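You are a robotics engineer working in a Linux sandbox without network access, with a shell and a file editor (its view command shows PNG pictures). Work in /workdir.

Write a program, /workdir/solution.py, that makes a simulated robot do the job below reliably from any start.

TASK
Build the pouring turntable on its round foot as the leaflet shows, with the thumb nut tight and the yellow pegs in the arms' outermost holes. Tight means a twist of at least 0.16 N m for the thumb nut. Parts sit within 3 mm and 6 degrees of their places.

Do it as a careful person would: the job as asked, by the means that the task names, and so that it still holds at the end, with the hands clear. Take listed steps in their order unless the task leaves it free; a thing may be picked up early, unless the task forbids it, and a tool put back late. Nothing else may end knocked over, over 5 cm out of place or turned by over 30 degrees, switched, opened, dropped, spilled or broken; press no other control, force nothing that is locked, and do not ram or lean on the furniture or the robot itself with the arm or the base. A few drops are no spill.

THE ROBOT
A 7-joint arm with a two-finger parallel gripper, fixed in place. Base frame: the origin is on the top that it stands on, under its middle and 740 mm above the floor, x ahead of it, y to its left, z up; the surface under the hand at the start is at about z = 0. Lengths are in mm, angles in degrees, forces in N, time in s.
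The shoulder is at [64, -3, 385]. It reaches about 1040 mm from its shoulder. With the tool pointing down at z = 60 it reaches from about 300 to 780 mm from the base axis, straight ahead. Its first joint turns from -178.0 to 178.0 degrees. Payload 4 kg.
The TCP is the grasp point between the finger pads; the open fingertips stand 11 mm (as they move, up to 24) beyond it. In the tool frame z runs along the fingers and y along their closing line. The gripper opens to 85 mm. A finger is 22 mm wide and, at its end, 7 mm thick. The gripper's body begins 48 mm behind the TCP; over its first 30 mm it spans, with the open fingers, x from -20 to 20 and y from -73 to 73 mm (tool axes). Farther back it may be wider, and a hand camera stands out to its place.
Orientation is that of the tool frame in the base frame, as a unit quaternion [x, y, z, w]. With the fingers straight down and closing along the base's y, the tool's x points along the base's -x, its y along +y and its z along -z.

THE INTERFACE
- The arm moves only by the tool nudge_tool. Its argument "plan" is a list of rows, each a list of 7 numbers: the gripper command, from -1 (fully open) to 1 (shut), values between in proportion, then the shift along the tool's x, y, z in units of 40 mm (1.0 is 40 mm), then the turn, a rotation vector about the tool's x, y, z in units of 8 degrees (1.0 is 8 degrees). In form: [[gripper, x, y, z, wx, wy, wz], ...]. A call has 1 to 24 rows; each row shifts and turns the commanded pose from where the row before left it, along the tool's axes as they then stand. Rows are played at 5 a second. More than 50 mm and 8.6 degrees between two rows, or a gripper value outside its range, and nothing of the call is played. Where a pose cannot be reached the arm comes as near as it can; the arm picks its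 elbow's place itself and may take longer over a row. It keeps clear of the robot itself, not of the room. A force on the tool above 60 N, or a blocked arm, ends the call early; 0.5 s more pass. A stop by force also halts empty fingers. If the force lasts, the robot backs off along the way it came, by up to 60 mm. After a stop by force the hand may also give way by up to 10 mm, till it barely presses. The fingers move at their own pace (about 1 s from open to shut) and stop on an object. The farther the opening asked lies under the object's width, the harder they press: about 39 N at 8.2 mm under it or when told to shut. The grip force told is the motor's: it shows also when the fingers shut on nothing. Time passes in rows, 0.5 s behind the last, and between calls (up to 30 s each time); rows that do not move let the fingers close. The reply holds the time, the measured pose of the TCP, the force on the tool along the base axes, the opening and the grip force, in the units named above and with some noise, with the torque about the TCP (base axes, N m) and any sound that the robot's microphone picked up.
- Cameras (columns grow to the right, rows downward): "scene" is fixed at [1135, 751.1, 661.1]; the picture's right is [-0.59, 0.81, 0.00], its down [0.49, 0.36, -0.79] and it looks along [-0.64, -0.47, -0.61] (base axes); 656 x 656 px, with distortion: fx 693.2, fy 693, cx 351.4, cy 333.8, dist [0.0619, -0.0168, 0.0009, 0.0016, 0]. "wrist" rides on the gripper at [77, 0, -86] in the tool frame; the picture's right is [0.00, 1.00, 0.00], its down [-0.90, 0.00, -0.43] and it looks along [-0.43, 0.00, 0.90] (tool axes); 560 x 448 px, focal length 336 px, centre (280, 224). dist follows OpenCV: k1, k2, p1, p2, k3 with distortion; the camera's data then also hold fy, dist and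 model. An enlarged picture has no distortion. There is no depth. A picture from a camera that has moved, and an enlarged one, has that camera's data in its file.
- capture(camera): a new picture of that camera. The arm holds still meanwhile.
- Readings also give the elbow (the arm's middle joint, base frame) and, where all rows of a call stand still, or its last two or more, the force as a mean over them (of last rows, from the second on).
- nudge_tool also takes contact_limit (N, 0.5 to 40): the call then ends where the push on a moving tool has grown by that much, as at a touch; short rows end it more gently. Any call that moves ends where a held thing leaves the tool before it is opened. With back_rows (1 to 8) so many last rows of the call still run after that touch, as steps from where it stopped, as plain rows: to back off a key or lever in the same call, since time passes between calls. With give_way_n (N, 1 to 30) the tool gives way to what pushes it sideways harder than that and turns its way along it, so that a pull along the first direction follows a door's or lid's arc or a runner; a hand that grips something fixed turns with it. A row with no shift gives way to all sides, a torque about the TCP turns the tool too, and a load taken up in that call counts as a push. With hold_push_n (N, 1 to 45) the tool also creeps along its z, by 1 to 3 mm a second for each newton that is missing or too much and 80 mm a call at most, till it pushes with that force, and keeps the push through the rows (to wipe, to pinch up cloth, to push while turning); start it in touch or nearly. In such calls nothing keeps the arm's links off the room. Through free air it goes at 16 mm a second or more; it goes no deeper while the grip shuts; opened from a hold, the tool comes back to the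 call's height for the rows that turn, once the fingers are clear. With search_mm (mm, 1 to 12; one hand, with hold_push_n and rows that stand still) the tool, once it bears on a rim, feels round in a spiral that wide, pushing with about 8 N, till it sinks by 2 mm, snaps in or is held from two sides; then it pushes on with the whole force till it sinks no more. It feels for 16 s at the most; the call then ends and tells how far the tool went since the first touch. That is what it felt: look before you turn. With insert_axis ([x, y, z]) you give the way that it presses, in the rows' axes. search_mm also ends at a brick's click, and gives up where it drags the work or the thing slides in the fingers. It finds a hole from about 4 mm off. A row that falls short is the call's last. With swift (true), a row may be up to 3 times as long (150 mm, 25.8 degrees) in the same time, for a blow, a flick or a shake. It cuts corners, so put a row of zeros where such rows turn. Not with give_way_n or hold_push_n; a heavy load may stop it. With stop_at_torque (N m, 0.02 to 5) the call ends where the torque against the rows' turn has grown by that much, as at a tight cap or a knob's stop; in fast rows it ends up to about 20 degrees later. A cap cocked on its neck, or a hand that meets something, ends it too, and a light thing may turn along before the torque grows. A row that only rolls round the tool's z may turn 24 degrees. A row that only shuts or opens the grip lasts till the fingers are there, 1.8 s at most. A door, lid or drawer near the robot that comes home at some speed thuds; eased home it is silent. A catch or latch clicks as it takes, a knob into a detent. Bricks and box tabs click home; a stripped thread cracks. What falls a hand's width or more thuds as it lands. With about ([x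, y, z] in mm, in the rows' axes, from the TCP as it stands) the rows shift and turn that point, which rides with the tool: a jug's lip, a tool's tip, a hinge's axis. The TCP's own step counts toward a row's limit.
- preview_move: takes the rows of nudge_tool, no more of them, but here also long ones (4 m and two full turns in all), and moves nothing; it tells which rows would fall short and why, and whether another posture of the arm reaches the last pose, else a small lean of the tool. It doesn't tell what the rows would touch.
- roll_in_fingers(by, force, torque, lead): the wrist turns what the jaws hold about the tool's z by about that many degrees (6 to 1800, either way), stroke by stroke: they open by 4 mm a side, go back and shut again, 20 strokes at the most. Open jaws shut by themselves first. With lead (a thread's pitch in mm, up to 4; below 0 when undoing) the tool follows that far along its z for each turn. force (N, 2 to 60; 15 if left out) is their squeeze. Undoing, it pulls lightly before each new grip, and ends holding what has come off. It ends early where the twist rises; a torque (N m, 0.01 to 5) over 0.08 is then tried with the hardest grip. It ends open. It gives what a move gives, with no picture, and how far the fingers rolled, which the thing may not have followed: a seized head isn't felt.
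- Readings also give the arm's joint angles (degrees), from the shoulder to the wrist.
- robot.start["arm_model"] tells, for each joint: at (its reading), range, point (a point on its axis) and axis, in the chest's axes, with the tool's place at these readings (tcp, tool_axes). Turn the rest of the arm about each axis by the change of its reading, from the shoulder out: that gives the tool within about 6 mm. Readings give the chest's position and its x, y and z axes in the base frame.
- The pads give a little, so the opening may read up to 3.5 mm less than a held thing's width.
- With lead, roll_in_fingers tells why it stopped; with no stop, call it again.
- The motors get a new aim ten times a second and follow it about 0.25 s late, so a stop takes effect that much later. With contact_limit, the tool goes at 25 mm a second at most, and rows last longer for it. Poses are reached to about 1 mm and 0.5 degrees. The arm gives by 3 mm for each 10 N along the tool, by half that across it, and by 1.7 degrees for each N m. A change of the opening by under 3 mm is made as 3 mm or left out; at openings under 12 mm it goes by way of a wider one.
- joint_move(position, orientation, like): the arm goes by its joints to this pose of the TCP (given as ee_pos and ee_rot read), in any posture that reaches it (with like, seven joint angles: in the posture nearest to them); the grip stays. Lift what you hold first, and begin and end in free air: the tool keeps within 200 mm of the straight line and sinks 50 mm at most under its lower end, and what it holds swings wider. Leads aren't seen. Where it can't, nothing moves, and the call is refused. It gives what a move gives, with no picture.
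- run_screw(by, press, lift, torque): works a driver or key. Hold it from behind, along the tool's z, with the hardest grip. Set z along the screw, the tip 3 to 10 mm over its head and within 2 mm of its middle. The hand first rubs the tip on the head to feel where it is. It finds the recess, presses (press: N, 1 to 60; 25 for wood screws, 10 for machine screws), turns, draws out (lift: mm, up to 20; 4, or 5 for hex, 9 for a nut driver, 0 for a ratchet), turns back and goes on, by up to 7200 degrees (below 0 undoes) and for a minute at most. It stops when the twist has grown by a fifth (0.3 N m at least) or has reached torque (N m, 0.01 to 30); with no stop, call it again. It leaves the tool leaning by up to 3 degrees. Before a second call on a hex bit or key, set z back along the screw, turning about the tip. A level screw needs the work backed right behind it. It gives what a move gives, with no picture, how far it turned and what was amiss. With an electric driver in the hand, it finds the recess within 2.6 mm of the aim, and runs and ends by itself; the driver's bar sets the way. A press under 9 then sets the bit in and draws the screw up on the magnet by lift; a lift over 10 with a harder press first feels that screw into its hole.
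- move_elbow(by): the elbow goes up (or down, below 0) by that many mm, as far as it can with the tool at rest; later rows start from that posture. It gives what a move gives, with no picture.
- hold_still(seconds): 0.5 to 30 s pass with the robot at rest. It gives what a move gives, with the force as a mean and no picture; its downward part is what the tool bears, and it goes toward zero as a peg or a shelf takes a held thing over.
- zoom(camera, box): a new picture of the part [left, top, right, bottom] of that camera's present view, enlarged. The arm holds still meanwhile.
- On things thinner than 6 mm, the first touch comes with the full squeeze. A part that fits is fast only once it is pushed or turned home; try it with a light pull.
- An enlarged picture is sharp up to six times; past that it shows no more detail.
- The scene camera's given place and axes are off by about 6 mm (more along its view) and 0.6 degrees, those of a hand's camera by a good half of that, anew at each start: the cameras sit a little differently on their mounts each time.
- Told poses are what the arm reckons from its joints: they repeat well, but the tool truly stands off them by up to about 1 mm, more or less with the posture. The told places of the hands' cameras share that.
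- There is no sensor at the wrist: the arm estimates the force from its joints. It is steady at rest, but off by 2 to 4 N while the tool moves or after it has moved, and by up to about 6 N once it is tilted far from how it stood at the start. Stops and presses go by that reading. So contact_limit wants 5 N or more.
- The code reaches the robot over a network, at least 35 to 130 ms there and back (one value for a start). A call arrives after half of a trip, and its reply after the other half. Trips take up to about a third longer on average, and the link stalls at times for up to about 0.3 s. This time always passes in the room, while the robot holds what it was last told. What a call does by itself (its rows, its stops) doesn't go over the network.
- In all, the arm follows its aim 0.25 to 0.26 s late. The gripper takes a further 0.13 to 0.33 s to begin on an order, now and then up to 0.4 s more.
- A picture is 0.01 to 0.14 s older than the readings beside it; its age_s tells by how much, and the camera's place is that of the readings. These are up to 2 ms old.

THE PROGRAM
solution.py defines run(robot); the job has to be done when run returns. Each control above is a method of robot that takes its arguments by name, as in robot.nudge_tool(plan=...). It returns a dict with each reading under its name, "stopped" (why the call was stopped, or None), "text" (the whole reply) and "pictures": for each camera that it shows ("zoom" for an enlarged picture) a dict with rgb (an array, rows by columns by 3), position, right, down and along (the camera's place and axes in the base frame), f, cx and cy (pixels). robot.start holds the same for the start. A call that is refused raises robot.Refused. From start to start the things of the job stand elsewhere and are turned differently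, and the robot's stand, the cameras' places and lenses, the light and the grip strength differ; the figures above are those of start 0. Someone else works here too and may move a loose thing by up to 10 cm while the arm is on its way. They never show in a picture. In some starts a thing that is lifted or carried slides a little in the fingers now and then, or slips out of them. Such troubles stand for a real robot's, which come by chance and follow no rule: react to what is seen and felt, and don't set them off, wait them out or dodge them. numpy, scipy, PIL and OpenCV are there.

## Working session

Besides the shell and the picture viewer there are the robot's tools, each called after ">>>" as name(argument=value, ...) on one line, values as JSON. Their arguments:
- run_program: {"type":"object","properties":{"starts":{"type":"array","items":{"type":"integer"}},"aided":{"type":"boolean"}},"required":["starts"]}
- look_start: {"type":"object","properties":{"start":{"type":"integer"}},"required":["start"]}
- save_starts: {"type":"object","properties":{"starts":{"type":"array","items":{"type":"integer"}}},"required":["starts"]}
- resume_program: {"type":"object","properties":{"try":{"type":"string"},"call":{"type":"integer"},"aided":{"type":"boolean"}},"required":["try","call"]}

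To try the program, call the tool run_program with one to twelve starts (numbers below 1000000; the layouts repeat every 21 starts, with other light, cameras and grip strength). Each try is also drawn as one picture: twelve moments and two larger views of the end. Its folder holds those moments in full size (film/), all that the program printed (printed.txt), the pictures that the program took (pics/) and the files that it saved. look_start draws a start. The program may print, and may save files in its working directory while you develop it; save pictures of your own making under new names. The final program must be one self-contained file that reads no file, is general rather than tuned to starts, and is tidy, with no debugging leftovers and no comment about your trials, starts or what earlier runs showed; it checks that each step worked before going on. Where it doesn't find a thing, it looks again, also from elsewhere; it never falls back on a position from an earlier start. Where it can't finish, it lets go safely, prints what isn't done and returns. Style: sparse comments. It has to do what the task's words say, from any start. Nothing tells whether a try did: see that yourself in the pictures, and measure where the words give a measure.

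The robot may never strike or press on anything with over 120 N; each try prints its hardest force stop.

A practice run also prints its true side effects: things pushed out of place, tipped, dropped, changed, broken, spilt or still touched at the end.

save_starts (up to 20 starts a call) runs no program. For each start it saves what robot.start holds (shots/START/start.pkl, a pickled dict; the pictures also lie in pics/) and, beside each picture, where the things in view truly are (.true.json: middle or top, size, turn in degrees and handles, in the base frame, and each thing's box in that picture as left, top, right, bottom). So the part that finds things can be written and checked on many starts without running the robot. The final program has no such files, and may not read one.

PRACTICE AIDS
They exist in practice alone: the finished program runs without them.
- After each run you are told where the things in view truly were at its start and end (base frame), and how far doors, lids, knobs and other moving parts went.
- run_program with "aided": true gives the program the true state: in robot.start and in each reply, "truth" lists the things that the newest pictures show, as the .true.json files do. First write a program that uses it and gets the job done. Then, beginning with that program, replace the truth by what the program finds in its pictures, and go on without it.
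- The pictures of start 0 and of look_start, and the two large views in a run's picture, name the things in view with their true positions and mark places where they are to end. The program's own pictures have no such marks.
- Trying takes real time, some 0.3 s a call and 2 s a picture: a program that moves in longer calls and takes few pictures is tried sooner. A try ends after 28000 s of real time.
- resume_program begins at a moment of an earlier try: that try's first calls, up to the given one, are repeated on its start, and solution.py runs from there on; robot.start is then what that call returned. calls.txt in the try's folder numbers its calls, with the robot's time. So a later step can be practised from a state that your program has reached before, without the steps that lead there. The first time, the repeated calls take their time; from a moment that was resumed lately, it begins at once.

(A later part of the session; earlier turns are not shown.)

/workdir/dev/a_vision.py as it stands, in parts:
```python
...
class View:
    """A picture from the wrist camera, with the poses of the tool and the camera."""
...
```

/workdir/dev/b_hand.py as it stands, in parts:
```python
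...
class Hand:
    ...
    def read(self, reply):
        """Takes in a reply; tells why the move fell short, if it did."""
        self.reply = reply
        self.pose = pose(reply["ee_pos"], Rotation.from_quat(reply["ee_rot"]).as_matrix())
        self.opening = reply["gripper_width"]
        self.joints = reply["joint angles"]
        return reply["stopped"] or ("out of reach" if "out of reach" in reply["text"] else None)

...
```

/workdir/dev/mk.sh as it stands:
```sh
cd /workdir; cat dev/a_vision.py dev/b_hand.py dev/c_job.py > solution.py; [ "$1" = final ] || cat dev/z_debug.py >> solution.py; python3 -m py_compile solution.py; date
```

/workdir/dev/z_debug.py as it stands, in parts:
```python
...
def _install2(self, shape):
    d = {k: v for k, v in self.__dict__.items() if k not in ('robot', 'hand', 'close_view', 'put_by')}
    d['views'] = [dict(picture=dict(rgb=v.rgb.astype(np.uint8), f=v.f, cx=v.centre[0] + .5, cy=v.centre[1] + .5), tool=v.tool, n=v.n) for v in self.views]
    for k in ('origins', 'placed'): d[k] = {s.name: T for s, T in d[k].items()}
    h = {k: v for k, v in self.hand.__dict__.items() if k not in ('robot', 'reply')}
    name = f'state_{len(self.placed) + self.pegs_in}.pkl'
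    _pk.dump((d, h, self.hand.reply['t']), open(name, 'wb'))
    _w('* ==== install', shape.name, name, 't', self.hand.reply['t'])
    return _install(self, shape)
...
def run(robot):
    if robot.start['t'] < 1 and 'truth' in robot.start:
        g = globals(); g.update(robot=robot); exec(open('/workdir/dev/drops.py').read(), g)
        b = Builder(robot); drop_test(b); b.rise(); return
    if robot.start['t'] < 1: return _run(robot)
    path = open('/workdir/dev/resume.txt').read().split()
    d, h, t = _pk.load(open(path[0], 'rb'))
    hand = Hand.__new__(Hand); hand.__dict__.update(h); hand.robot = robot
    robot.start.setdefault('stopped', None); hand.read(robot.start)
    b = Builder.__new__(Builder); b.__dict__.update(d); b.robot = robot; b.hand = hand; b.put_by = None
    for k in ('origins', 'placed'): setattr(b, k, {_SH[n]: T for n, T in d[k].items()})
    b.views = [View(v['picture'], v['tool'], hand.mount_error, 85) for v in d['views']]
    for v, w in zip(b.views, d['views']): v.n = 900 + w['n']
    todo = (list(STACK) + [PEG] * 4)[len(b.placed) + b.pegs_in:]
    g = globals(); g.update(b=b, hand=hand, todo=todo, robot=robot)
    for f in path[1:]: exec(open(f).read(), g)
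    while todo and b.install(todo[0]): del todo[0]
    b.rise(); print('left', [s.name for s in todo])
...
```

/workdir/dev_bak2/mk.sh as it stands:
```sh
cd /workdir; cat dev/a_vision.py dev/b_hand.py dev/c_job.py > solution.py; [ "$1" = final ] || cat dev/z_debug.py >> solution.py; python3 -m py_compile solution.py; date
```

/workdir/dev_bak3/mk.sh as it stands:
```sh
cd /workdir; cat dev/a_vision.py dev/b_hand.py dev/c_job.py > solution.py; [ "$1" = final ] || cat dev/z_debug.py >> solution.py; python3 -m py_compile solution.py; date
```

>>> run_program(starts=[0,1,2,3,4,5], aided=true)

```text
start 0: the program crashed; ended at 48 s after 31 calls; force stops 0; side effects: none; picture: runs/022_start0/film.png
truly, at the start (base frame, mm): turntable foot middle [437.0, 211.0, 52.0], turned 170.0 degrees; brass spacer middle [273.0, 385.0, 15.0], turned 171.0 degrees; thrust bearing middle [262.0, 316.0, 15.0], turned 171.0 degrees; turntable hub middle [248.0, 227.0, 27.0], turned -169.0 degrees; drip guard middle [121.0, 251.0, 16.0], turned -179.0 degrees; short turntable arm middle [774.0, 273.0, 15.0], turned -74.0 degrees; long turntable arm middle [851.0, 295.0, 15.0], turned -74.0 degrees; steel washer middle [188.0, 403.0, 19.0], turned 171.0 degrees; canvas peg middle [658.0, 334.0, 34.0], turned -164.0 degrees; canvas peg middle [674.0, 277.0, 34.0], turned -164.0 degrees; canvas peg middle [690.0, 219.0, 34.0], turned -164.0 degrees; canvas peg middle [707.0, 161.0, 34.0], turned -164.0 degrees; thumb nut middle [103.0, 401.0, 16.0], turned 171.0 degrees; parts board middle [174.0, 299.0, 9.0], turned 171.0 degrees
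truly, at the end (base frame, mm): turntable foot middle [437.0, 211.0, 52.0], turned 170.0 degrees; brass spacer middle [437.0, 211.0, 34.0], turned 165.0 degrees; thrust bearing middle [262.0, 316.0, 15.0], turned 171.0 degrees; turntable hub middle [248.0, 227.0, 27.0], turned -169.0 degrees; drip guard middle [121.0, 251.0, 16.0], turned -179.0 degrees; short turntable arm middle [774.0, 273.0, 15.0], turned -74.0 degrees; long turntable arm middle [851.0, 295.0, 15.0], turned -74.0 degrees; steel washer middle [188.0, 403.0, 19.0], turned 171.0 degrees; canvas peg middle [658.0, 334.0, 34.0], turned -164.0 degrees; canvas peg middle [674.0, 277.0, 34.0], turned -164.0 degrees; canvas peg middle [690.0, 219.0, 34.0], turned -164.0 degrees; canvas peg middle [707.0, 161.0, 34.0], turned -164.0 degrees; thumb nut middle [103.0, 401.0, 16.0], turned 171.0 degrees; turntable leaflet middle [389.0, -65.0, 133.0], turned -175.0 degrees; parts board middle [174.0, 299.0, 9.0], turned 171.0 degrees; parts board middle [764.0, 270.0, 12.0], turned -164.0 degrees
Traceback (most recent call last):
  File "solution.py", line 1693, in run
    b = Builder(robot); drop_test(b); b.rise(); return
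                        ~~~~~~~~~^^^
  File "<string>", line 55, in drop_test
  File "solution.py", line 1685, in _install2
    _pk.dump((d, h, self.hand.reply['t']), open(name, 'wb'))
    ~~~~~~~~^^^^^^^^^^^^^^^^^^^^^^^^^^^^^^^^^^^^^^^^^^^^^^^^
_pickle.PicklingError: Can't pickle <class '<run_path>.View'>: import of module '<run_path>' failed

start 1: the program crashed; ended at 77 s after 50 calls; force stops 0; side effects: none; picture: runs/022_start1/film.png
truly, at the start (base frame, mm): turntable foot middle [451.0, 271.0, 52.0], turned -155.0 degrees; brass spacer middle [198.0, 422.0, 15.0], turned -178.0 degrees; thrust bearing middle [200.0, 352.0, 15.0], turned -178.0 degrees; turntable hub middle [204.0, 262.0, 27.0], turned -158.0 degrees; drip guard middle [74.0, 262.0, 16.0], turned -168.0 degrees; short turntable arm middle [741.0, 255.0, 15.0], turned -89.0 degrees; long turntable arm middle [821.0, 257.0, 15.0], turned -89.0 degrees; steel washer middle [110.0, 423.0, 19.0], turned -178.0 degrees; canvas peg middle [644.0, 342.0, 34.0], turned -179.0 degrees; canvas peg middle [645.0, 282.0, 34.0], turned -179.0 degrees; canvas peg middle [647.0, 222.0, 34.0], turned -179.0 degrees; canvas peg middle [648.0, 162.0, 34.0], turned -179.0 degrees; thumb nut middle [28.0, 405.0, 16.0], turned -178.0 degrees; parts board middle [117.0, 319.0, 9.0], turned -178.0 degrees
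truly, at the end (base frame, mm): turntable foot middle [451.0, 271.0, 52.0], turned -155.0 degrees; brass spacer middle [451.0, 271.0, 34.0], turned -144.0 degrees; thrust bearing middle [200.0, 352.0, 15.0], turned -178.0 degrees; turntable hub middle [204.0, 262.0, 27.0], turned -158.0 degrees; drip guard middle [74.0, 262.0, 16.0], turned -168.0 degrees; short turntable arm middle [741.0, 255.0, 15.0], turned -89.0 degrees; long turntable arm middle [821.0, 257.0, 15.0], turned -89.0 degrees; steel washer middle [110.0, 423.0, 19.0], turned -178.0 degrees; canvas peg middle [644.0, 342.0, 34.0], turned -179.0 degrees; canvas peg middle [645.0, 282.0, 34.0], turned -179.0 degrees; canvas peg middle [647.0, 222.0, 34.0], turned -179.0 degrees; canvas peg middle [648.0, 162.0, 34.0], turned -179.0 degrees; thumb nut middle [28.0, 405.0, 16.0], turned -178.0 degrees; parts board middle [731.0, 255.0, 12.0], turned -179.0 degrees; turntable leaflet middle [414.0, -43.0, 133.0], turned -179.0 degrees; parts board middle [117.0, 319.0, 9.0], turned -178.0 degrees
brass spacer: the hand did not get there (stopped in row 4: the held thing left the tool; the commanded pose is now the measured one)
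Traceback (most recent call last):
  File "solution.py", line 1693, in run
    b = Builder(robot); drop_test(b); b.rise(); return
                        ~~~~~~~~~^^^
  File "<string>", line 55, in drop_test
  File "solution.py", line 1685, in _install2
    _pk.dump((d, h, self.hand.reply['t']), open(name, 'wb'))
    ~~~~~~~~^^^^^^^^^^^^^^^^^^^^^^^^^^^^^^^^^^^^^^^^^^^^^^^^
_pickle.PicklingError: Can't pickle <class '<run_path>.View'>: import of module '<run_path>' failed

start 2: the program crashed; ended at 44 s after 28 calls; force stops 0; side effects: none; picture: runs/022_start2/film.png
truly, at the start (base frame, mm): turntable foot middle [410.0, 261.0, 52.0], turned 151.0 degrees; brass spacer middle [229.0, 405.0, 15.0], turned 173.0 degrees; thrust bearing middle [221.0, 336.0, 15.0], turned 173.0 degrees; turntable hub middle [210.0, 246.0, 27.0], turned -167.0 degrees; drip guard middle [81.0, 267.0, 16.0], turned -177.0 degrees; short turntable arm middle [749.0, 250.0, 15.0], turned -83.0 degrees; long turntable arm middle [828.0, 260.0, 15.0], turned -83.0 degrees; steel washer middle [143.0, 421.0, 19.0], turned 173.0 degrees; canvas peg middle [643.0, 328.0, 34.0], turned -173.0 degrees; canvas peg middle [651.0, 269.0, 34.0], turned -173.0 degrees; canvas peg middle [658.0, 209.0, 34.0], turned -173.0 degrees; canvas peg middle [665.0, 150.0, 34.0], turned -173.0 degrees; thumb nut middle [59.0, 416.0, 16.0], turned 173.0 degrees; turntable leaflet middle [466.0, -66.0, 133.0], turned 174.0 degrees; parts board middle [739.0, 249.0, 12.0], turned -173.0 degrees
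truly, at the end (base frame, mm): turntable foot middle [410.0, 261.0, 52.0], turned 151.0 degrees; brass spacer middle [313.0, 66.0, 11.0], turned -120.0 degrees; thrust bearing middle [221.0, 336.0, 15.0], turned 173.0 degrees; turntable hub middle [210.0, 246.0, 27.0], turned -167.0 degrees; drip guard middle [81.0, 267.0, 16.0], turned -177.0 degrees; short turntable arm middle [749.0, 250.0, 15.0], turned -83.0 degrees; long turntable arm middle [828.0, 260.0, 15.0], turned -83.0 degrees; steel washer middle [143.0, 421.0, 19.0], turned 173.0 degrees; canvas peg middle [643.0, 328.0, 34.0], turned -173.0 degrees; canvas peg middle [651.0, 269.0, 34.0], turned -173.0 degrees; canvas peg middle [658.0, 209.0, 34.0], turned -173.0 degrees; canvas peg middle [665.0, 150.0, 34.0], turned -173.0 degrees; thumb nut middle [59.0, 416.0, 16.0], turned 173.0 degrees; turntable leaflet middle [466.0, -66.0, 133.0], turned 174.0 degrees; parts board middle [133.0, 316.0, 9.0], turned 173.0 degrees; parts board middle [739.0, 249.0, 12.0], turned -173.0 degrees
Traceback (most recent call last):
  File "solution.py", line 1693, in run
    b = Builder(robot); drop_test(b); b.rise(); return
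                        ~~~~~~~~~^^^
  File "<string>", line 44, in drop_test
  File "solution.py", line 1685, in _install2
    _pk.dump((d, h, self.hand.reply['t']), open(name, 'wb'))
    ~~~~~~~~^^^^^^^^^^^^^^^^^^^^^^^^^^^^^^^^^^^^^^^^^^^^^^^^
_pickle.PicklingError: Can't pickle <class '<run_path>.View'>: import of module '<run_path>' failed

start 3: the program crashed; ended at 64 s after 41 calls; force stops 0; side effects: none; picture: runs/022_start3/film.png
truly, at the start (base frame, mm): turntable foot middle [479.0, 218.0, 52.0], turned -157.0 degrees; brass spacer middle [260.0, 389.0, 15.0], turned 171.0 degrees; thrust bearing middle [250.0, 320.0, 15.0], turned 171.0 degrees; turntable hub middle [236.0, 231.0, 27.0], turned -169.0 degrees; drip guard middle [108.0, 256.0, 16.0], turned -179.0 degrees; short turntable arm middle [776.0, 323.0, 15.0], turned -85.0 degrees; long turntable arm middle [856.0, 329.0, 15.0], turned -85.0 degrees; steel washer middle [175.0, 408.0, 19.0], turned 171.0 degrees; canvas peg middle [674.0, 404.0, 34.0], turned -175.0 degrees; canvas peg middle [679.0, 344.0, 34.0], turned -175.0 degrees; canvas peg middle [684.0, 285.0, 34.0], turned -175.0 degrees; canvas peg middle [689.0, 225.0, 34.0], turned -175.0 degrees; thumb nut middle [91.0, 405.0, 16.0], turned 171.0 degrees; parts board middle [161.0, 303.0, 9.0], turned 171.0 degrees
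truly, at the end (base frame, mm): turntable foot middle [483.0, 303.0, 52.0], turned -159.0 degrees; brass spacer middle [483.0, 303.0, 34.0], turned 179.0 degrees; thrust bearing middle [250.0, 320.0, 15.0], turned 171.0 degrees; turntable hub middle [236.0, 231.0, 27.0], turned -169.0 degrees; drip guard middle [108.0, 256.0, 16.0], turned -179.0 degrees; short turntable arm middle [776.0, 323.0, 15.0], turned -85.0 degrees; long turntable arm middle [856.0, 329.0, 15.0], turned -85.0 degrees; steel washer middle [175.0, 408.0, 19.0], turned 171.0 degrees; canvas peg middle [674.0, 404.0, 34.0], turned -175.0 degrees; canvas peg middle [679.0, 344.0, 34.0], turned -175.0 degrees; canvas peg middle [684.0, 285.0, 34.0], turned -175.0 degrees; canvas peg middle [689.0, 225.0, 34.0], turned -175.0 degrees; thumb nut middle [91.0, 405.0, 16.0], turned 171.0 degrees; parts board middle [766.0, 322.0, 12.0], turned -175.0 degrees; parts board middle [161.0, 303.0, 9.0], turned 171.0 degrees; turntable leaflet middle [445.0, -60.0, 133.0], turned 177.0 degrees
brass spacer: the spindle is not where it was
Traceback (most recent call last):
  File "solution.py", line 1693, in run
    b = Builder(robot); drop_test(b); b.rise(); return
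                        ~~~~~~~~~^^^
  File "<string>", line 44, in drop_test
  File "solution.py", line 1685, in _install2
    _pk.dump((d, h, self.hand.reply['t']), open(name, 'wb'))
    ~~~~~~~~^^^^^^^^^^^^^^^^^^^^^^^^^^^^^^^^^^^^^^^^^^^^^^^^
_pickle.PicklingError: Can't pickle <class '<run_path>.View'>: import of module '<run_path>' failed

start 4: the program crashed; ended at 53 s after 32 calls; force stops 0; side effects: none; picture: runs/022_start4/film.png
truly, at the start (base frame, mm): turntable foot middle [401.0, 225.0, 52.0], turned 174.0 degrees; brass spacer middle [226.0, 415.0, 15.0], turned -180.0 degrees; thrust bearing middle [226.0, 345.0, 15.0], turned -180.0 degrees; turntable hub middle [227.0, 255.0, 27.0], turned -160.0 degrees; drip guard middle [97.0, 260.0, 16.0], turned -170.0 degrees; short turntable arm middle [747.0, 258.0, 15.0], turned -95.0 degrees; long turntable arm middle [827.0, 251.0, 15.0], turned -95.0 degrees; steel washer middle [139.0, 420.0, 19.0], turned -180.0 degrees; canvas peg middle [661.0, 355.0, 34.0], turned 175.0 degrees; canvas peg middle [655.0, 296.0, 34.0], turned 175.0 degrees; canvas peg middle [650.0, 236.0, 34.0], turned 175.0 degrees; canvas peg middle [645.0, 176.0, 34.0], turned 175.0 degrees; thumb nut middle [56.0, 405.0, 16.0], turned -180.0 degrees; turntable leaflet middle [459.0, -76.0, 133.0], turned 177.0 degrees
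truly, at the end (base frame, mm): turntable foot middle [401.0, 225.0, 52.0], turned 174.0 degrees; brass spacer middle [401.0, 224.0, 34.0], turned 172.0 degrees; thrust bearing middle [226.0, 345.0, 15.0], turned -180.0 degrees; turntable hub middle [227.0, 255.0, 27.0], turned -160.0 degrees; drip guard middle [97.0, 260.0, 16.0], turned -170.0 degrees; short turntable arm middle [747.0, 258.0, 15.0], turned -95.0 degrees; long turntable arm middle [827.0, 251.0, 15.0], turned -95.0 degrees; steel washer middle [139.0, 420.0, 19.0], turned -180.0 degrees; canvas peg middle [661.0, 355.0, 34.0], turned 175.0 degrees; canvas peg middle [655.0, 296.0, 34.0], turned 175.0 degrees; canvas peg middle [650.0, 236.0, 34.0], turned 175.0 degrees; canvas peg middle [645.0, 176.0, 34.0], turned 175.0 degrees; thumb nut middle [56.0, 405.0, 16.0], turned -180.0 degrees; turntable leaflet middle [459.0, -76.0, 133.0], turned 177.0 degrees; parts board middle [141.0, 315.0, 9.0], turned -180.0 degrees; parts board middle [737.0, 258.0, 12.0], turned 175.0 degrees
Traceback (most recent call last):
  File "solution.py", line 1693, in run
    b = Builder(robot); drop_test(b); b.rise(); return
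                        ~~~~~~~~~^^^
  File "<string>", line 55, in drop_test
  File "solution.py", line 1685, in _install2
    _pk.dump((d, h, self.hand.reply['t']), open(name, 'wb'))
    ~~~~~~~~^^^^^^^^^^^^^^^^^^^^^^^^^^^^^^^^^^^^^^^^^^^^^^^^
_pickle.PicklingError: Can't pickle <class '<run_path>.View'>: import of module '<run_path>' failed

start 5: the program crashed; ended at 49 s after 31 calls; force stops 0; side effects: none; picture: runs/022_start5/film.png
truly, at the start (base frame, mm): turntable foot middle [424.0, 251.0, 52.0], turned -175.0 degrees; brass spacer middle [222.0, 406.0, 15.0], turned 173.0 degrees; thrust bearing middle [214.0, 336.0, 15.0], turned 173.0 degrees; turntable hub middle [203.0, 247.0, 27.0], turned -167.0 degrees; drip guard middle [75.0, 267.0, 16.0], turned -177.0 degrees; short turntable arm middle [743.0, 288.0, 15.0], turned -87.0 degrees; long turntable arm middle [823.0, 292.0, 15.0], turned -87.0 degrees; steel washer middle [136.0, 421.0, 19.0], turned 173.0 degrees; canvas peg middle [644.0, 373.0, 34.0], turned -177.0 degrees; canvas peg middle [647.0, 313.0, 34.0], turned -177.0 degrees; canvas peg middle [650.0, 253.0, 34.0], turned -177.0 degrees; canvas peg middle [654.0, 193.0, 34.0], turned -177.0 degrees; thumb nut middle [52.0, 416.0, 16.0], turned 173.0 degrees; parts board middle [126.0, 316.0, 9.0], turned 173.0 degrees
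truly, at the end (base frame, mm): turntable foot middle [424.0, 251.0, 52.0], turned -175.0 degrees; brass spacer middle [424.0, 251.0, 34.0], turned 175.0 degrees; thrust bearing middle [214.0, 336.0, 15.0], turned 173.0 degrees; turntable hub middle [203.0, 247.0, 27.0], turned -167.0 degrees; drip guard middle [75.0, 267.0, 16.0], turned -177.0 degrees; short turntable arm middle [743.0, 288.0, 15.0], turned -87.0 degrees; long turntable arm middle [823.0, 292.0, 15.0], turned -87.0 degrees; steel washer middle [136.0, 421.0, 19.0], turned 173.0 degrees; canvas peg middle [644.0, 373.0, 34.0], turned -177.0 degrees; canvas peg middle [647.0, 313.0, 34.0], turned -177.0 degrees; canvas peg middle [650.0, 253.0, 34.0], turned -177.0 degrees; canvas peg middle [654.0, 193.0, 34.0], turned -177.0 degrees; thumb nut middle [52.0, 416.0, 16.0], turned 173.0 degrees; turntable leaflet middle [393.0, -34.0, 133.0], turned 178.0 degrees; parts board middle [734.0, 287.0, 12.0], turned -177.0 degrees; parts board middle [126.0, 316.0, 9.0], turned 173.0 degrees
Traceback (most recent call last):
  File "solution.py", line 1693, in run
    b = Builder(robot); drop_test(b); b.rise(); return
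                        ~~~~~~~~~^^^
  File "<string>", line 55, in drop_test
  File "solution.py", line 1685, in _install2
    _pk.dump((d, h, self.hand.reply['t']), open(name, 'wb'))
    ~~~~~~~~^^^^^^^^^^^^^^^^^^^^^^^^^^^^^^^^^^^^^^^^^^^^^^^^
_pickle.PicklingError: Can't pickle <class '<run_path>.View'>: import of module '<run_path>' failed
```

```bash
cd /workdir; python3 - <<'EOF'
p='dev/z_debug.py'; s=open(p).read()
s=s.replace("""    d['views'] = [dict(picture=dict(rgb=v.rgb.astype(np.uint8), f=v.f, cx=v.centre[0] + .5, cy=v.centre[1] + .5), tool=v.tool, n=v.n) for v in self.views]
""","""    for k in ('views', 'first_views'): d[k] = [dict(picture=dict(rgb=v.rgb.astype(np.uint8), f=v.f, cx=v.centre[0] + .5, cy=v.centre[1] + .5), tool=v.tool, n=v.n) for v in d[k]]
""")
s=s.replace("""    b.views = [View(v['picture'], v['tool'], hand.mount_error, 85) for v in d['views']]
    for v, w in zip(b.views, d['views']): v.n = 900 + w['n']
""","""    for k in ('views', 'first_views'):
        setattr(b, k, [View(v['picture'], v['tool'], hand.mount_error, 85) for v in d[k]])
        for v, w in zip(getattr(b, k), d[k]): v.n = 900 + w['n']
""")
open(p,'w').write(s)
EOF
sh dev/mk.sh; rm -f dev/cnt/*; grep -hE '^\*|PRINT' runs/022_start1/log.txt runs/022_start2/log.txt | cut -c1-220
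```

```text
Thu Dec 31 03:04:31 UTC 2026
* ==== install brass spacer state_0.pkl t 0.0
* calibration [  0.05  -0.8   -2.86   0.34   0.09   0.05 451.67 271.22 104.  ] [ 0.1 -0.2  0.8 -0.3 -1.1  0.   1.1  1.  -0.2 -0.9  0.3 -0.2]
* picked brass spacer 22.8 [ 0.82 -0.01  0.43] lean 0.0 bend 20.3 part [197.5 422.2  21. ] room 93.6 held lean 0
PRINT brass spacer: the hand did not get there (stopped in row 4: the held thing left the tool; the commanded pose is now the measured one)
* flat [([199.0, 423.0, 21.0], 0.95), ([739.0, 261.0, 21.0], 0.63), ([646.0, 340.0, 21.0], 0.58), ([109.0, 425.0, 21.0], 0.45)]
* picked brass spacer 24.0 [ 0.47 -0.1  -0.56] lean 0.0 bend 20.3 part [198.5 421.7  21. ] room 70.1 held lean 0
* held brass spacer expected [-0.52 -0.   13.64] moved [-0.33 -0.1  -0.01] [-0.  0. -0.] 1.0
* down brass spacer 0 left [ 0.28 -0.08 31.77] short 8.4
* down brass spacer 1 left [0.17 0.3  8.87] short 8.4
* placed brass spacer [ 0.2  -0.02 -0.12] 0.8 [0.64 0.78 0.98]
* ==== install brass spacer state_0.pkl t 0.0
* calibration [  0.83  -0.39   1.1    0.16  -0.05  -0.04 409.31 260.53 104.01] [-0.  -0.1  0.6 -0.1  1.  -0.2 -0.7 -1.  -0.1  0.8  0.1  0.1]
* picked brass spacer 22.7 [-0.52 -0.04 -0.07] lean 0.0 bend 19.5 part [229.2 404.7  20.9] room 76.0 held lean 0
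* held brass spacer expected [ 0.28 -0.   14.12] moved [-0.14 -0.04 -0.02] [ 0. -0. -0.] 0.99
* DROP brass spacer 0 row 6 of 7 from [400. 238. 144.] axis [409. 261.] truth [([313.0, 66.0, 11.0], -120.0, 90)] next v 10 t 43.7
```

>>> run_program(starts=[0,1,2,3,4,5], aided=true)

```text
start 0: the program ran to its end; ended at 1550 s after 634 calls; force stops 1, the hardest at 99 N; side effects: sp bearing was dropped, not set down; picture: runs/023_start0/film.png
truly, at the start (base frame, mm): turntable foot middle [437.0, 211.0, 52.0], turned 170.0 degrees; brass spacer middle [273.0, 385.0, 15.0], turned 171.0 degrees; thrust bearing middle [262.0, 316.0, 15.0], turned 171.0 degrees; turntable hub middle [248.0, 227.0, 27.0], turned -169.0 degrees; drip guard middle [121.0, 251.0, 16.0], turned -179.0 degrees; short turntable arm middle [774.0, 273.0, 15.0], turned -74.0 degrees; long turntable arm middle [851.0, 295.0, 15.0], turned -74.0 degrees; steel washer middle [188.0, 403.0, 19.0], turned 171.0 degrees; canvas peg middle [658.0, 334.0, 34.0], turned -164.0 degrees; canvas peg middle [674.0, 277.0, 34.0], turned -164.0 degrees; canvas peg middle [690.0, 219.0, 34.0], turned -164.0 degrees; canvas peg middle [707.0, 161.0, 34.0], turned -164.0 degrees; thumb nut middle [103.0, 401.0, 16.0], turned 171.0 degrees; parts board middle [174.0, 299.0, 9.0], turned 171.0 degrees
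truly, at the end (base frame, mm): turntable foot middle [439.0, 199.0, 52.0], turned 168.0 degrees; brass spacer middle [439.0, 199.0, 34.0], turned 164.0 degrees; thrust bearing middle [439.0, 200.0, 46.0], turned -177.0 degrees; turntable hub middle [374.0, 49.0, 16.0], turned -44.0 degrees; drip guard middle [121.0, 251.0, 16.0], turned -179.0 degrees; short turntable arm middle [774.0, 273.0, 15.0], turned -74.0 degrees; long turntable arm middle [851.0, 295.0, 15.0], turned -74.0 degrees; steel washer middle [195.0, 407.0, 19.0], turned 177.0 degrees; canvas peg middle [658.0, 334.0, 34.0], turned -164.0 degrees; canvas peg middle [674.0, 277.0, 34.0], turned -164.0 degrees; canvas peg middle [690.0, 219.0, 34.0], turned -164.0 degrees; canvas peg middle [707.0, 161.0, 34.0], turned -164.0 degrees; thumb nut middle [103.0, 401.0, 16.0], turned 171.0 degrees; turntable leaflet middle [393.0, -82.0, 133.0], turned -178.0 degrees; parts board middle [173.0, 299.0, 9.0], turned 171.0 degrees; parts board middle [764.0, 270.0, 12.0], turned -164.0 degrees
thrust bearing: the thrust bearing is not where it was seen
thrust bearing: the fingers missed the thrust bearing
thrust bearing: the hand did not get there (out of reach)
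thrust bearing: the thrust bearing is not where it was seen
thrust bearing: the hand did not get there (stopped in row 2: the force on the tool passed its limit at 99 N (the readings are from after the stop); the commanded pose is now the measured one)
thrust bearing: the spindle is not where it was
hub: there is no room for the hand at the hub
hub: there is no room for the hand at the hub
hub: there is no room for the hand at the hub
DROPTEST [('thrust bearing', True), ('thrust bearing', True), ('thrust bearing', True), ('hub', True), ('hub', True), ('hub', False)]

start 1: the program ran to its end; ended at 2100 s after 591 calls; force stops 0; side effects: none; picture: runs/023_start1/film.png
truly, at the start (base frame, mm): turntable foot middle [451.0, 271.0, 52.0], turned -155.0 degrees; brass spacer middle [198.0, 422.0, 15.0], turned -178.0 degrees; thrust bearing middle [200.0, 352.0, 15.0], turned -178.0 degrees; turntable hub middle [204.0, 262.0, 27.0], turned -158.0 degrees; drip guard middle [74.0, 262.0, 16.0], turned -168.0 degrees; short turntable arm middle [741.0, 255.0, 15.0], turned -89.0 degrees; long turntable arm middle [821.0, 257.0, 15.0], turned -89.0 degrees; steel washer middle [110.0, 423.0, 19.0], turned -178.0 degrees; canvas peg middle [644.0, 342.0, 34.0], turned -179.0 degrees; canvas peg middle [645.0, 282.0, 34.0], turned -179.0 degrees; canvas peg middle [647.0, 222.0, 34.0], turned -179.0 degrees; canvas peg middle [648.0, 162.0, 34.0], turned -179.0 degrees; thumb nut middle [28.0, 405.0, 16.0], turned -178.0 degrees; parts board middle [117.0, 319.0, 9.0], turned -178.0 degrees
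truly, at the end (base frame, mm): turntable foot middle [451.0, 271.0, 52.0], turned -155.0 degrees; brass spacer middle [451.0, 271.0, 34.0], turned 169.0 degrees; thrust bearing middle [452.0, 271.0, 46.0], turned 161.0 degrees; turntable hub middle [106.0, 68.0, 15.0], turned 87.0 degrees; drip guard middle [74.0, 262.0, 16.0], turned -168.0 degrees; short turntable arm middle [741.0, 255.0, 15.0], turned -89.0 degrees; long turntable arm middle [821.0, 257.0, 15.0], turned -89.0 degrees; steel washer middle [110.0, 423.0, 19.0], turned -178.0 degrees; canvas peg middle [644.0, 342.0, 34.0], turned -179.0 degrees; canvas peg middle [645.0, 282.0, 34.0], turned -179.0 degrees; canvas peg middle [647.0, 222.0, 34.0], turned -179.0 degrees; canvas peg middle [648.0, 162.0, 34.0], turned -179.0 degrees; thumb nut middle [28.0, 405.0, 16.0], turned -178.0 degrees; turntable leaflet middle [414.0, -43.0, 133.0], turned -179.0 degrees; parts board middle [117.0, 319.0, 9.0], turned -178.0 degrees
hub: the hand did not get there (out of reach)
hub: the hand did not get there (stopped in row 3: the force on the tool changed by as much as was asked; the commanded pose now lies on the row's line, as far along as the tool got)
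hub: the hand did not get there (out of reach)
hub: the hand did not get there (out of reach)
hub: the hand did not get there (out of reach)
hub: the hand did not get there (out of reach)
hub: the hand did not get there (out of reach)
hub: the hand did not get there (out of reach)
hub: the hand did not get there (out of reach)
hub: the hand did not get there (out of reach)
hub: the hand did not get there (out of reach)
hub: the hand did not get there (out of reach)
hub: the hand did not get there (out of reach)
hub: the hand did not get there (out of reach)
hub: the hand did not get there (out of reach)
hub: the hand did not get there (out of reach)
hub: the hand did not get there (out of reach)
hub: the hand did not get there (out of reach)
hub: the hand did not get there (out of reach)
hub: the hand did not get there (out of reach)
hub: the hand did not get there (out of reach)
hub: the hand did not get there (out of reach)
DROPTEST [('hub', True), ('hub', True), ('hub', False)]

start 2: the program ran to its end; ended at 473 s after 294 calls; force stops 0; side effects: sp bearing was dropped, not set down; picture: runs/023_start2/film.png
truly, at the start (base frame, mm): turntable foot middle [410.0, 261.0, 52.0], turned 151.0 degrees; brass spacer middle [229.0, 405.0, 15.0], turned 173.0 degrees; thrust bearing middle [221.0, 336.0, 15.0], turned 173.0 degrees; turntable hub middle [210.0, 246.0, 27.0], turned -167.0 degrees; drip guard middle [81.0, 267.0, 16.0], turned -177.0 degrees; short turntable arm middle [749.0, 250.0, 15.0], turned -83.0 degrees; long turntable arm middle [828.0, 260.0, 15.0], turned -83.0 degrees; steel washer middle [143.0, 421.0, 19.0], turned 173.0 degrees; canvas peg middle [643.0, 328.0, 34.0], turned -173.0 degrees; canvas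 peg middle [651.0, 269.0, 34.0], turned -173.0 degrees; canvas peg middle [658.0, 209.0, 34.0], turned -173.0 degrees; canvas peg middle [665.0, 150.0, 34.0], turned -173.0 degrees; thumb nut middle [59.0, 416.0, 16.0], turned 173.0 degrees; turntable leaflet middle [466.0, -66.0, 133.0], turned 174.0 degrees; parts board middle [739.0, 249.0, 12.0], turned -173.0 degrees
truly, at the end (base frame, mm): turntable foot middle [410.0, 261.0, 52.0], turned 151.0 degrees; brass spacer middle [409.0, 261.0, 34.0], turned 88.0 degrees; thrust bearing middle [410.0, 261.0, 46.0], turned -78.0 degrees; turntable hub middle [210.0, 246.0, 27.0], turned -167.0 degrees; drip guard middle [81.0, 267.0, 16.0], turned -177.0 degrees; short turntable arm middle [749.0, 250.0, 15.0], turned -83.0 degrees; long turntable arm middle [828.0, 260.0, 15.0], turned -83.0 degrees; steel washer middle [143.0, 421.0, 19.0], turned 173.0 degrees; canvas peg middle [643.0, 328.0, 34.0], turned -173.0 degrees; canvas peg middle [651.0, 269.0, 34.0], turned -173.0 degrees; canvas peg middle [658.0, 209.0, 34.0], turned -173.0 degrees; canvas peg middle [665.0, 150.0, 34.0], turned -173.0 degrees; thumb nut middle [59.0, 416.0, 16.0], turned 173.0 degrees; parts board middle [133.0, 316.0, 9.0], turned 173.0 degrees; turntable leaflet middle [466.0, -66.0, 133.0], turned 174.0 degrees; parts board middle [739.0, 249.0, 12.0], turned -173.0 degrees
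thrust bearing: the fingers met something beside the thrust bearing
DROPTEST [('brass spacer', True), ('brass spacer', True), ('brass spacer', True), ('brass spacer', True), ('brass spacer', True), ('thrust bearing', True), ('thrust bearing', True), ('thrust bearing', True), ('thrust bearing', True), ('thrust bearing', True)]

start 3: the program ran to its end; ended at 862 s after 588 calls; force stops 0; side effects: sp knob is still touched; picture: runs/023_start3/film.png
truly, at the start (base frame, mm): turntable foot middle [479.0, 218.0, 52.0], turned -157.0 degrees; brass spacer middle [260.0, 389.0, 15.0], turned 171.0 degrees; thrust bearing middle [250.0, 320.0, 15.0], turned 171.0 degrees; turntable hub middle [236.0, 231.0, 27.0], turned -169.0 degrees; drip guard middle [108.0, 256.0, 16.0], turned -179.0 degrees; short turntable arm middle [776.0, 323.0, 15.0], turned -85.0 degrees; long turntable arm middle [856.0, 329.0, 15.0], turned -85.0 degrees; steel washer middle [175.0, 408.0, 19.0], turned 171.0 degrees; canvas peg middle [674.0, 404.0, 34.0], turned -175.0 degrees; canvas peg middle [679.0, 344.0, 34.0], turned -175.0 degrees; canvas peg middle [684.0, 285.0, 34.0], turned -175.0 degrees; canvas peg middle [689.0, 225.0, 34.0], turned -175.0 degrees; thumb nut middle [91.0, 405.0, 16.0], turned 171.0 degrees; parts board middle [161.0, 303.0, 9.0], turned 171.0 degrees
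truly, at the end (base frame, mm): turntable foot middle [479.0, 218.0, 52.0], turned -157.0 degrees; drip guard middle [478.0, 218.0, 68.0], turned 163.0 degrees; short turntable arm middle [479.0, 218.0, 81.0], turned -107.0 degrees; long turntable arm middle [479.0, 218.0, 81.0], turned 164.0 degrees; steel washer middle [479.0, 217.0, 89.0], turned -98.0 degrees; canvas peg middle [674.0, 404.0, 34.0], turned -175.0 degrees; canvas peg middle [679.0, 344.0, 34.0], turned -175.0 degrees; canvas peg middle [684.0, 285.0, 34.0], turned -175.0 degrees; canvas peg middle [689.0, 225.0, 34.0], turned -175.0 degrees; thumb nut middle [285.0, 245.0, 244.0], turned 11.0 degrees; parts board middle [161.0, 303.0, 9.0], turned 171.0 degrees; turntable leaflet middle [445.0, -60.0, 133.0], turned 177.0 degrees
thrust bearing: the hand did not get there (stopped in row 4: the held thing left the tool; the commanded pose is now the measured one)
steel washer: the fingers missed the steel washer
steel washer: the fingers missed the steel washer
steel washer: the fingers missed the steel washer
steel washer: the fingers missed the steel washer
steel washer: the fingers missed the steel washer
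steel washer: the fingers missed the steel washer
steel washer: the fingers missed the steel washer
steel washer: the fingers missed the steel washer
steel washer: the fingers met something beside the steel washer
thumb nut: it found no way there; nothing moved
thumb nut: it found no way there; nothing moved
thumb nut: it found no way there; nothing moved
thumb nut: it found no way there; nothing moved
thumb nut: it found no way there; nothing moved
thumb nut: it found no way there; nothing moved
thumb nut: it found no way there; nothing moved
thumb nut: it found no way there; nothing moved
thumb nut: it found no way there; nothing moved
thumb nut: it found no way there; nothing moved
thumb nut: it found no way there; nothing moved
thumb nut: it found no way there; nothing moved
thumb nut: it found no way there; nothing moved
thumb nut: it found no way there; nothing moved
thumb nut: it found no way there; nothing moved
thumb nut: it found no way there; nothing moved
thumb nut: it found no way there; nothing moved
thumb nut: it found no way there; nothing moved
thumb nut: it found no way there; nothing moved
thumb nut: it found no way there; nothing moved
DROPTEST [('steel washer', True), ('steel washer', True), ('steel washer', True), ('steel washer', True), ('thumb nut', True), ('thumb nut', True), ('thumb nut', False)]

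start 4: the program ran to its end; ended at 277 s after 157 calls; force stops 0; side effects: none; picture: runs/023_start4/film.png
truly, at the start (base frame, mm): turntable foot middle [401.0, 225.0, 52.0], turned 174.0 degrees; brass spacer middle [226.0, 415.0, 15.0], turned -180.0 degrees; thrust bearing middle [226.0, 345.0, 15.0], turned -180.0 degrees; turntable hub middle [227.0, 255.0, 27.0], turned -160.0 degrees; drip guard middle [97.0, 260.0, 16.0], turned -170.0 degrees; short turntable arm middle [747.0, 258.0, 15.0], turned -95.0 degrees; long turntable arm middle [827.0, 251.0, 15.0], turned -95.0 degrees; steel washer middle [139.0, 420.0, 19.0], turned -180.0 degrees; canvas peg middle [661.0, 355.0, 34.0], turned 175.0 degrees; canvas peg middle [655.0, 296.0, 34.0], turned 175.0 degrees; canvas peg middle [650.0, 236.0, 34.0], turned 175.0 degrees; canvas peg middle [645.0, 176.0, 34.0], turned 175.0 degrees; thumb nut middle [56.0, 405.0, 16.0], turned -180.0 degrees; turntable leaflet middle [459.0, -76.0, 133.0], turned 177.0 degrees
truly, at the end (base frame, mm): 
short arm: the short arm lies upside down
short arm: the short arm lies upside down
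short arm: the short arm lies upside down
DROPTEST [('short arm', False)]

start 5: the program ran to its end; ended at 771 s after 432 calls; force stops 0; side effects: none; picture: runs/023_start5/film.png
truly, at the start (base frame, mm): turntable foot middle [424.0, 251.0, 52.0], turned -175.0 degrees; brass spacer middle [222.0, 406.0, 15.0], turned 173.0 degrees; thrust bearing middle [214.0, 336.0, 15.0], turned 173.0 degrees; turntable hub middle [203.0, 247.0, 27.0], turned -167.0 degrees; drip guard middle [75.0, 267.0, 16.0], turned -177.0 degrees; short turntable arm middle [743.0, 288.0, 15.0], turned -87.0 degrees; long turntable arm middle [823.0, 292.0, 15.0], turned -87.0 degrees; steel washer middle [136.0, 421.0, 19.0], turned 173.0 degrees; canvas peg middle [644.0, 373.0, 34.0], turned -177.0 degrees; canvas peg middle [647.0, 313.0, 34.0], turned -177.0 degrees; canvas peg middle [650.0, 253.0, 34.0], turned -177.0 degrees; canvas peg middle [654.0, 193.0, 34.0], turned -177.0 degrees; thumb nut middle [52.0, 416.0, 16.0], turned 173.0 degrees; parts board middle [126.0, 316.0, 9.0], turned 173.0 degrees
truly, at the end (base frame, mm): turntable foot middle [424.0, 251.0, 52.0], turned -175.0 degrees; drip guard middle [424.0, 251.0, 68.0], turned 169.0 degrees; short turntable arm middle [424.0, 251.0, 81.0], turned -101.0 degrees; long turntable arm middle [424.0, 251.0, 81.0], turned 169.0 degrees; steel washer middle [424.0, 251.0, 89.0], turned 153.0 degrees; canvas peg middle [563.0, 181.0, 9.0], turned -83.0 degrees; canvas peg middle [591.0, 68.0, 9.0], turned -70.0 degrees; canvas peg middle [408.0, 167.0, 98.0], turned 154.0 degrees; canvas peg middle [459.0, 69.0, 9.0], turned -93.0 degrees; thumb nut middle [52.0, 416.0, 16.0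], turned 173.0 degrees; turntable leaflet middle [393.0, -34.0, 133.0], turned 178.0 degrees; parts board middle [126.0, 316.0, 9.0], turned 173.0 degrees; parts board middle [733.0, 287.0, 12.0], turned -177.0 degrees
DROPTEST [('peg', True), ('peg', True), ('peg', True), ('peg', True), ('peg', True), ('peg', True)]
```

```bash
cd /workdir; grep -E '^\*|PRINT' runs/023_start0/log.txt | grep -v 'down\|calib\|placed\|==== \|held thr\|held hub' | cut -c1-215 | head -90
```

```text
* picked brass spacer 22.8 [ 0.25 -0.12 -0.07] lean 0.0 bend 19.7 part [272.8 385.2  21. ] room 84.6 held lean 0
* held brass spacer expected [-0.03 -0.   14.13] moved [-0.23  0.    0.21] [-0.  0. -0.] 0.99
* picked thrust bearing 35.3 [-0.03 -0.23  0.49] lean 0.0 bend 9.4 part [262.  315.9  19.9] room 46.0 held lean 0
* DROP thrust bearing 0 row 4 of 7 from [395. 207. 175.] axis [437. 211.] truth [([328.0, 195.0, 6.0], 44.0, 180)] next v 16 t 69.4
* flat [([326.0, 201.0, 20.0], 0.95), ([187.0, 402.0, 20.0], 0.65)]
* picked thrust bearing 35.3 [-0.54 -0.11  0.29] lean 4.0 bend 8.8 part [327.9 195.6  10.9] room 5.4 held lean 4
* RESULT thrust bearing 0 True t 89.3
* DROP thrust bearing 1 row 5 of 7 from [422. 187. 175.] axis [437. 211.] truth [([458.0, 59.0, 17.0], 93.0, 90)] next v 21 t 99.8
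* flat [([187.0, 403.0, 20.0], 0.7), ([123.0, 253.0, 20.0], 0.48)]
* any [([187.0, 403.0, 14.0], 0.36), ([466.0, 184.0, 13.0], 0.34), ([304.0, 424.0, 13.0], 0.24), ([459.0, 57.0, 13.0], 0.22), ([631.0, 337.0, 13.0], 0.21), ([187.0, 407.0, 13.0], 0.2)]
* fallen thrust bearing v [24, 25] middle [188.8 399.8  18. ] tilt 12 toward 127 low 9.2 score 0.45 [0.46 0.44]
PRINT thrust bearing: the thrust bearing is not where it was seen
* flat [([187.0, 403.0, 20.0], 0.68), ([122.0, 253.0, 20.0], 0.51)]
* any [([187.0, 403.0, 14.0], 0.34), ([122.0, 253.0, 14.0], 0.23), ([304.0, 424.0, 13.0], 0.23), ([118.0, 249.0, 13.0], 0.21), ([466.0, 184.0, 13.0], 0.21), ([187.0, 407.0, 13.0], 0.2)]
* fallen thrust bearing v [30, 31] middle [188.9 400.   18.2] tilt 11 toward 126 low 9.5 score 0.53 [0.55 0.5 ]
* picked thrust bearing 28.3 [-0.31  3.23  4.95] lean 11.3 bend 30.1 part [188.3 400.8  23.6] room 133.8 held lean 0
PRINT thrust bearing: the fingers missed the thrust bearing
* flat [([197.0, 409.0, 20.0], 0.65), ([121.0, 253.0, 20.0], 0.51)]
* any [([197.0, 409.0, 14.0], 0.31), ([118.0, 249.0, 13.0], 0.27), ([304.0, 424.0, 13.0], 0.23), ([455.0, 57.0, 13.0], 0.23), ([121.0, 253.0, 14.0], 0.23), ([466.0, 184.0, 13.0], 0.19)]
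* fallen thrust bearing v [35, 36] middle [196.8 406.7  15.4] tilt 11 toward 127 low 6.8 score 0.36 [0.38 0.4 ]
* fallen thrust bearing v [38, 39] middle [124.1 249.6  13.8] tilt 13 toward 148 low 4.6 score 0.45 [0.39 0.52]
* fallen thrust bearing v [41, 42] middle [295.4 429.6  -5.9] tilt 76 toward 79 low -24.3 score 0.29 [0.07 0.6 ]
* flat [([197.0, 408.0, 20.0], 0.7), ([122.0, 254.0, 20.0], 0.45)]
* any [([197.0, 408.0, 14.0], 0.36), ([191.0, -44.0, 13.0], 0.32), ([365.0, 520.0, 13.0], 0.28), ([105.0, 405.0, 13.0], 0.27), ([752.0, 135.0, 13.0], 0.26), ([388.0, 513.0, 13.0], 0.26)]
PRINT thrust bearing: the hand did not get there (out of reach)
* flat [([196.0, 408.0, 20.0], 0.65), ([121.0, 253.0, 20.0], 0.56)]
* any [([196.0, 408.0, 14.0], 0.31), ([121.0, 253.0, 14.0], 0.28), ([117.0, 249.0, 13.0], 0.26), ([304.0, 424.0, 13.0], 0.24), ([467.0, 183.0, 13.0], 0.22), ([455.0, 55.0, 13.0], 0.22)]
* fallen thrust bearing v [51, 52] middle [196.1 407.1  15. ] tilt 14 toward 132 low 5.7 score 0.37 [0.39 0.44]
PRINT thrust bearing: the thrust bearing is not where it was seen
* flat [([197.0, 409.0, 20.0], 0.65), ([121.0, 253.0, 20.0], 0.56)]
* any [([197.0, 409.0, 14.0], 0.31), ([121.0, 253.0, 14.0], 0.27), ([118.0, 249.0, 13.0], 0.24), ([303.0, 424.0, 13.0], 0.22), ([453.0, 55.0, 13.0], 0.21), ([796.0, 349.0, 13.0], 0.2)]
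* fallen thrust bearing v [57, 58] middle [196.  407.   15.2] tilt 14 toward 130 low 5.9 score 0.34 [0.34 0.44]
* fallen thrust bearing v [60, 61] middle [124.5 249.7  14.6] tilt 13 toward 151 low 5.5 score 0.46 [0.39 0.54]
* fallen thrust bearing v [63, 64] middle [309.8 413.9  -1.2] tilt 58 toward 172 low -19.1 score 0.32 [0.07 0.69]
* flat [([196.0, 410.0, 20.0], 0.7), ([123.0, 251.0, 20.0], 0.48)]
* any [([196.0, 410.0, 14.0], 0.36), ([366.0, 519.0, 13.0], 0.32), ([104.0, 405.0, 13.0], 0.29), ([389.0, 519.0, 13.0], 0.27), ([174.0, -26.0, 13.0], 0.27), ([564.0, -17.0, 13.0], 0.26)]
* fallen thrust bearing v [69, 70] middle [366.7 500.6  43. ] tilt 78 toward 110 low 24.6 score 0.1 [0.3  0.25]
* fallen thrust bearing v [72, 73] middle [108.2 397.7  24.7] tilt 10 toward 142 low 16.4 score 0.34 [0.42 0.35]
* fallen thrust bearing v [75, 76] middle [376.3 501.7  17.7] tilt 73 toward 90 low -0.8 score 0.22 [0.35 0.65]
* flat [([196.0, 409.0, 20.0], 0.68), ([123.0, 249.0, 20.0], 0.47)]
* any [([420.0, 199.0, 13.0], 0.42), ([823.0, 156.0, 13.0], 0.35), ([196.0, 409.0, 14.0], 0.34), ([103.0, 404.0, 13.0], 0.33), ([458.0, 58.0, 13.0], 0.3), ([118.0, 253.0, 13.0], 0.27)]
* fallen thrust bearing v [81, 82] middle [436.2 214.7  18.6] tilt 57 toward -27 low 0.8 score 0.13 [0.27 0.25]
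* fallen thrust bearing v [84, 85] middle [839.8 155.    6.3] tilt 59 toward 17 low -11.6 score 0.23 [0.42 0.29]
* fallen thrust bearing v [87, 88] middle [457.8  59.2  17. ] tilt 90 toward 4 low -0.7 score 0.79 [0.83 0.75]
PRINT thrust bearing: the hand did not get there (stopped in row 2: the force on the tool passed its limit at 99 N (the readings are from after the stop); the commanded pose is now the measured one)
* flat [([197.0, 409.0, 20.0], 0.64), ([122.0, 253.0, 20.0], 0.53)]
* any [([197.0, 409.0, 14.0], 0.3), ([122.0, 253.0, 14.0], 0.25), ([304.0, 424.0, 13.0], 0.25), ([455.0, 55.0, 13.0], 0.23), ([118.0, 249.0, 13.0], 0.22), ([468.0, 171.0, 13.0], 0.21)]
* fallen thrust bearing v [92, 93] middle [195.9 407.3  14.4] tilt 13 toward 112 low 5.3 score 0.36 [0.39 0.4 ]
* fallen thrust bearing v [95, 96] middle [124.2 249.6  13.9] tilt 13 toward 148 low 4.7 score 0.47 [0.39 0.55]
* fallen thrust bearing v [98, 99] middle [309.  415.7  -3.4] tilt 58 toward 171 low -21.2 score 0.31 [0.13 0.64]
* flat [([197.0, 410.0, 20.0], 0.7), ([121.0, 248.0, 20.0], 0.48)]
* any [([197.0, 410.0, 14.0], 0.36), ([365.0, 519.0, 13.0], 0.32), ([105.0, 405.0, 13.0], 0.29), ([564.0, -17.0, 13.0], 0.28), ([483.0, 519.0, 13.0], 0.27), ([368.0, 158.0, 13.0], 0.27)]
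* fallen thrust bearing v [104, 105] middle [368.9 499.4  44.4] tilt 81 toward 106 low 26.1 score 0.09 [0.28 0.21]
* fallen thrust bearing v [107, 108] middle [107.6 397.9  23.7] tilt 10 toward 147 low 15.3 score 0.35 [0.43 0.4 ]
* fallen thrust bearing v [110, 111] middle [574.4   4.6  37.7] tilt 67 toward -112 low 19.4 score 0.27 [0.27 0.35]
* flat [([196.0, 409.0, 20.0], 0.68), ([122.0, 254.0, 20.0], 0.45)]
* any [([196.0, 409.0, 14.0], 0.34), ([821.0, 156.0, 13.0], 0.32), ([105.0, 399.0, 13.0], 0.29), ([263.0, 142.0, 13.0], 0.29), ([117.0, 252.0, 13.0], 0.27), ([253.0, -47.0, 13.0], 0.26)]
* fallen thrust bearing v [116, 117] middle [838.9 155.4   7.8] tilt 57 toward 16 low -9.9 score 0.24 [0.43 0.32]
* fallen thrust bearing v [119, 120] middle [263.1 140.    7.2] tilt 54 toward -99 low -10.3 score 0.27 [0.24 0.51]
* fallen thrust bearing v [122, 123] middle [233.2 -80.2 -11.5] tilt 84 toward 171 low -29.7 score 0.35 [0.17 0.53]
* flat [([194.0, 407.0, 20.0], 0.49)]
* any [([570.0, 511.0, 13.0], 0.32), ([458.0, 59.0, 13.0], 0.31), ([718.0, 125.0, 13.0], 0.29), ([200.0, 432.0, 13.0], 0.28), ([549.0, 511.0, 13.0], 0.27), ([100.0, 441.0, 13.0], 0.26)]
* fallen thrust bearing v [128, 129] middle [556.  495.8  37.6] tilt 80 toward -174 low 19.2 score 0.07 [0.14 0.13]
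* fallen thrust bearing v [131, 132] middle [457.8  59.2  17. ] tilt 89 toward -177 low -0.7 score 0.72 [0.73 0.72]
* picked thrust bearing 10.8 [0.55 2.39 6.14] lean 22.0 bend 24.4 part [452.3  58.9  17.1] room 2.8 held lean 89
* fallen thrust bearing v [134, 135] middle [270.8 380.5  26.6] tilt 89 toward 161 low 8.8 score 0.75 [0.68 0.81]
* picked thrust bearing 36.0 [ 0.1  -0.25 -0.44] lean 55.0 bend 44.5 part [265.7 382.3  26.8] room 94.7 held lean 34
* picked thrust bearing 35.5 [-0.12  0.08 -0.25] lean 0.0 bend 19.7 part [273.8 385.1  19.9] room 83.8 held lean 0
* RESULT thrust bearing 1 True t 818.7
* DROP thrust bearing 2 row 2 of 6 from [342. 251. 175.] axis [437. 211.] truth [([351.0, 246.0, 6.0], -79.0, 0)] next v 139 t 828.1
* flat [([348.0, 250.0, 20.0], 0.97), ([197.0, 409.0, 20.0], 0.63)]
* picked thrust bearing 35.5 [ 0.04 -0.49  0.24] lean 0.0 bend 9.3 part [351.2 246.2  10.9] room 3.8 held lean 0
PRINT thrust bearing: the spindle is not where it was
* RESULT thrust bearing 2 True t 887.8
* picked hub 18.0 [-0.24  0.16  0.26] lean 7.0 bend 9.3 part [248.2 227.   45.9] room 52.9 held lean 7
* DROP hub 0 row 1 of 5 from [320. 203. 175.] axis [439. 200.] truth [([330.0, 77.0, 18.0], -7.0, 0)] next v 155 t 912.5
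* flat [([328.0, 86.0, 46.0], 0.51), ([128.0, 261.0, 46.0], 0.49)]
* any [([328.0, 86.0, 28.0], 0.51), ([330.0, 82.0, 13.0], 0.43), ([460.0, 175.0, 13.0], 0.36), ([425.0, 170.0, 13.0], 0.35), ([342.0, 70.0, 13.0], 0.24), ([325.0, 65.0, 13.0], 0.23)]
* picked hub 18.0 [ 0.16  0.1  -0.16] lean 44.0 bend 46.0 part [330.4  77.3  36.9] room 4.4 held lean 44
* picked hub 18.0 [-0.09 -0.87 -0.11] lean 0.0 bend 21.6 part [272.3 386.1  45.9] room 97.5 held lean 0
* RESULT hub 0 True t 1007.6
* DROP hub 1 row 5 of 6 from [428. 164. 160.] axis [439. 200.] truth [([422.0, 40.0, 18.0], 155.0, 0)] next v 162 t 1018.1
* flat [([426.0, 51.0, 46.0], 0.58), ([128.0, 263.0, 46.0], 0.54), ([105.0, 405.0, 46.0], 0.37)]
* any [([426.0, 51.0, 28.0], 0.58), ([420.0, 176.0, 13.0], 0.4), ([459.0, 175.0, 13.0], 0.34), ([425.0, 49.0, 13.0], 0.33), ([128.0, 263.0, 28.0], 0.27), ([421.0, 34.0, 13.0], 0.27)]
* picked hub 18.0 [0.04 1.73 5.06] lean 33.0 bend 12.1 part [422.3  40.5  36.9] room 2.3 held lean 33
* picked hub 18.0 [0.4  0.47 0.02] lean 0.0 bend 21.5 part [270.5 386.1  46. ] room 100.7 held lean 0
* RESULT hub 1 True t 1100.0
* DROP hub 2 row 4 of 6 from [428. 164. 175.] axis [439. 200.] truth [([374.0, 49.0, 16.0], -44.0, 107)] next v 169 t 1110.1
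* flat [([128.0, 262.0, 46.0], 0.52), ([104.0, 407.0, 46.0], 0.39)]
* any [([425.0, 172.0, 13.0], 0.39), ([464.0, 177.0, 13.0], 0.35), ([375.0, 32.0, 13.0], 0.34), ([375.0, 50.0, 13.0], 0.28), ([128.0, 262.0, 28.0], 0.26), ([546.0, -48.0, 13.0], 0.22)]
```

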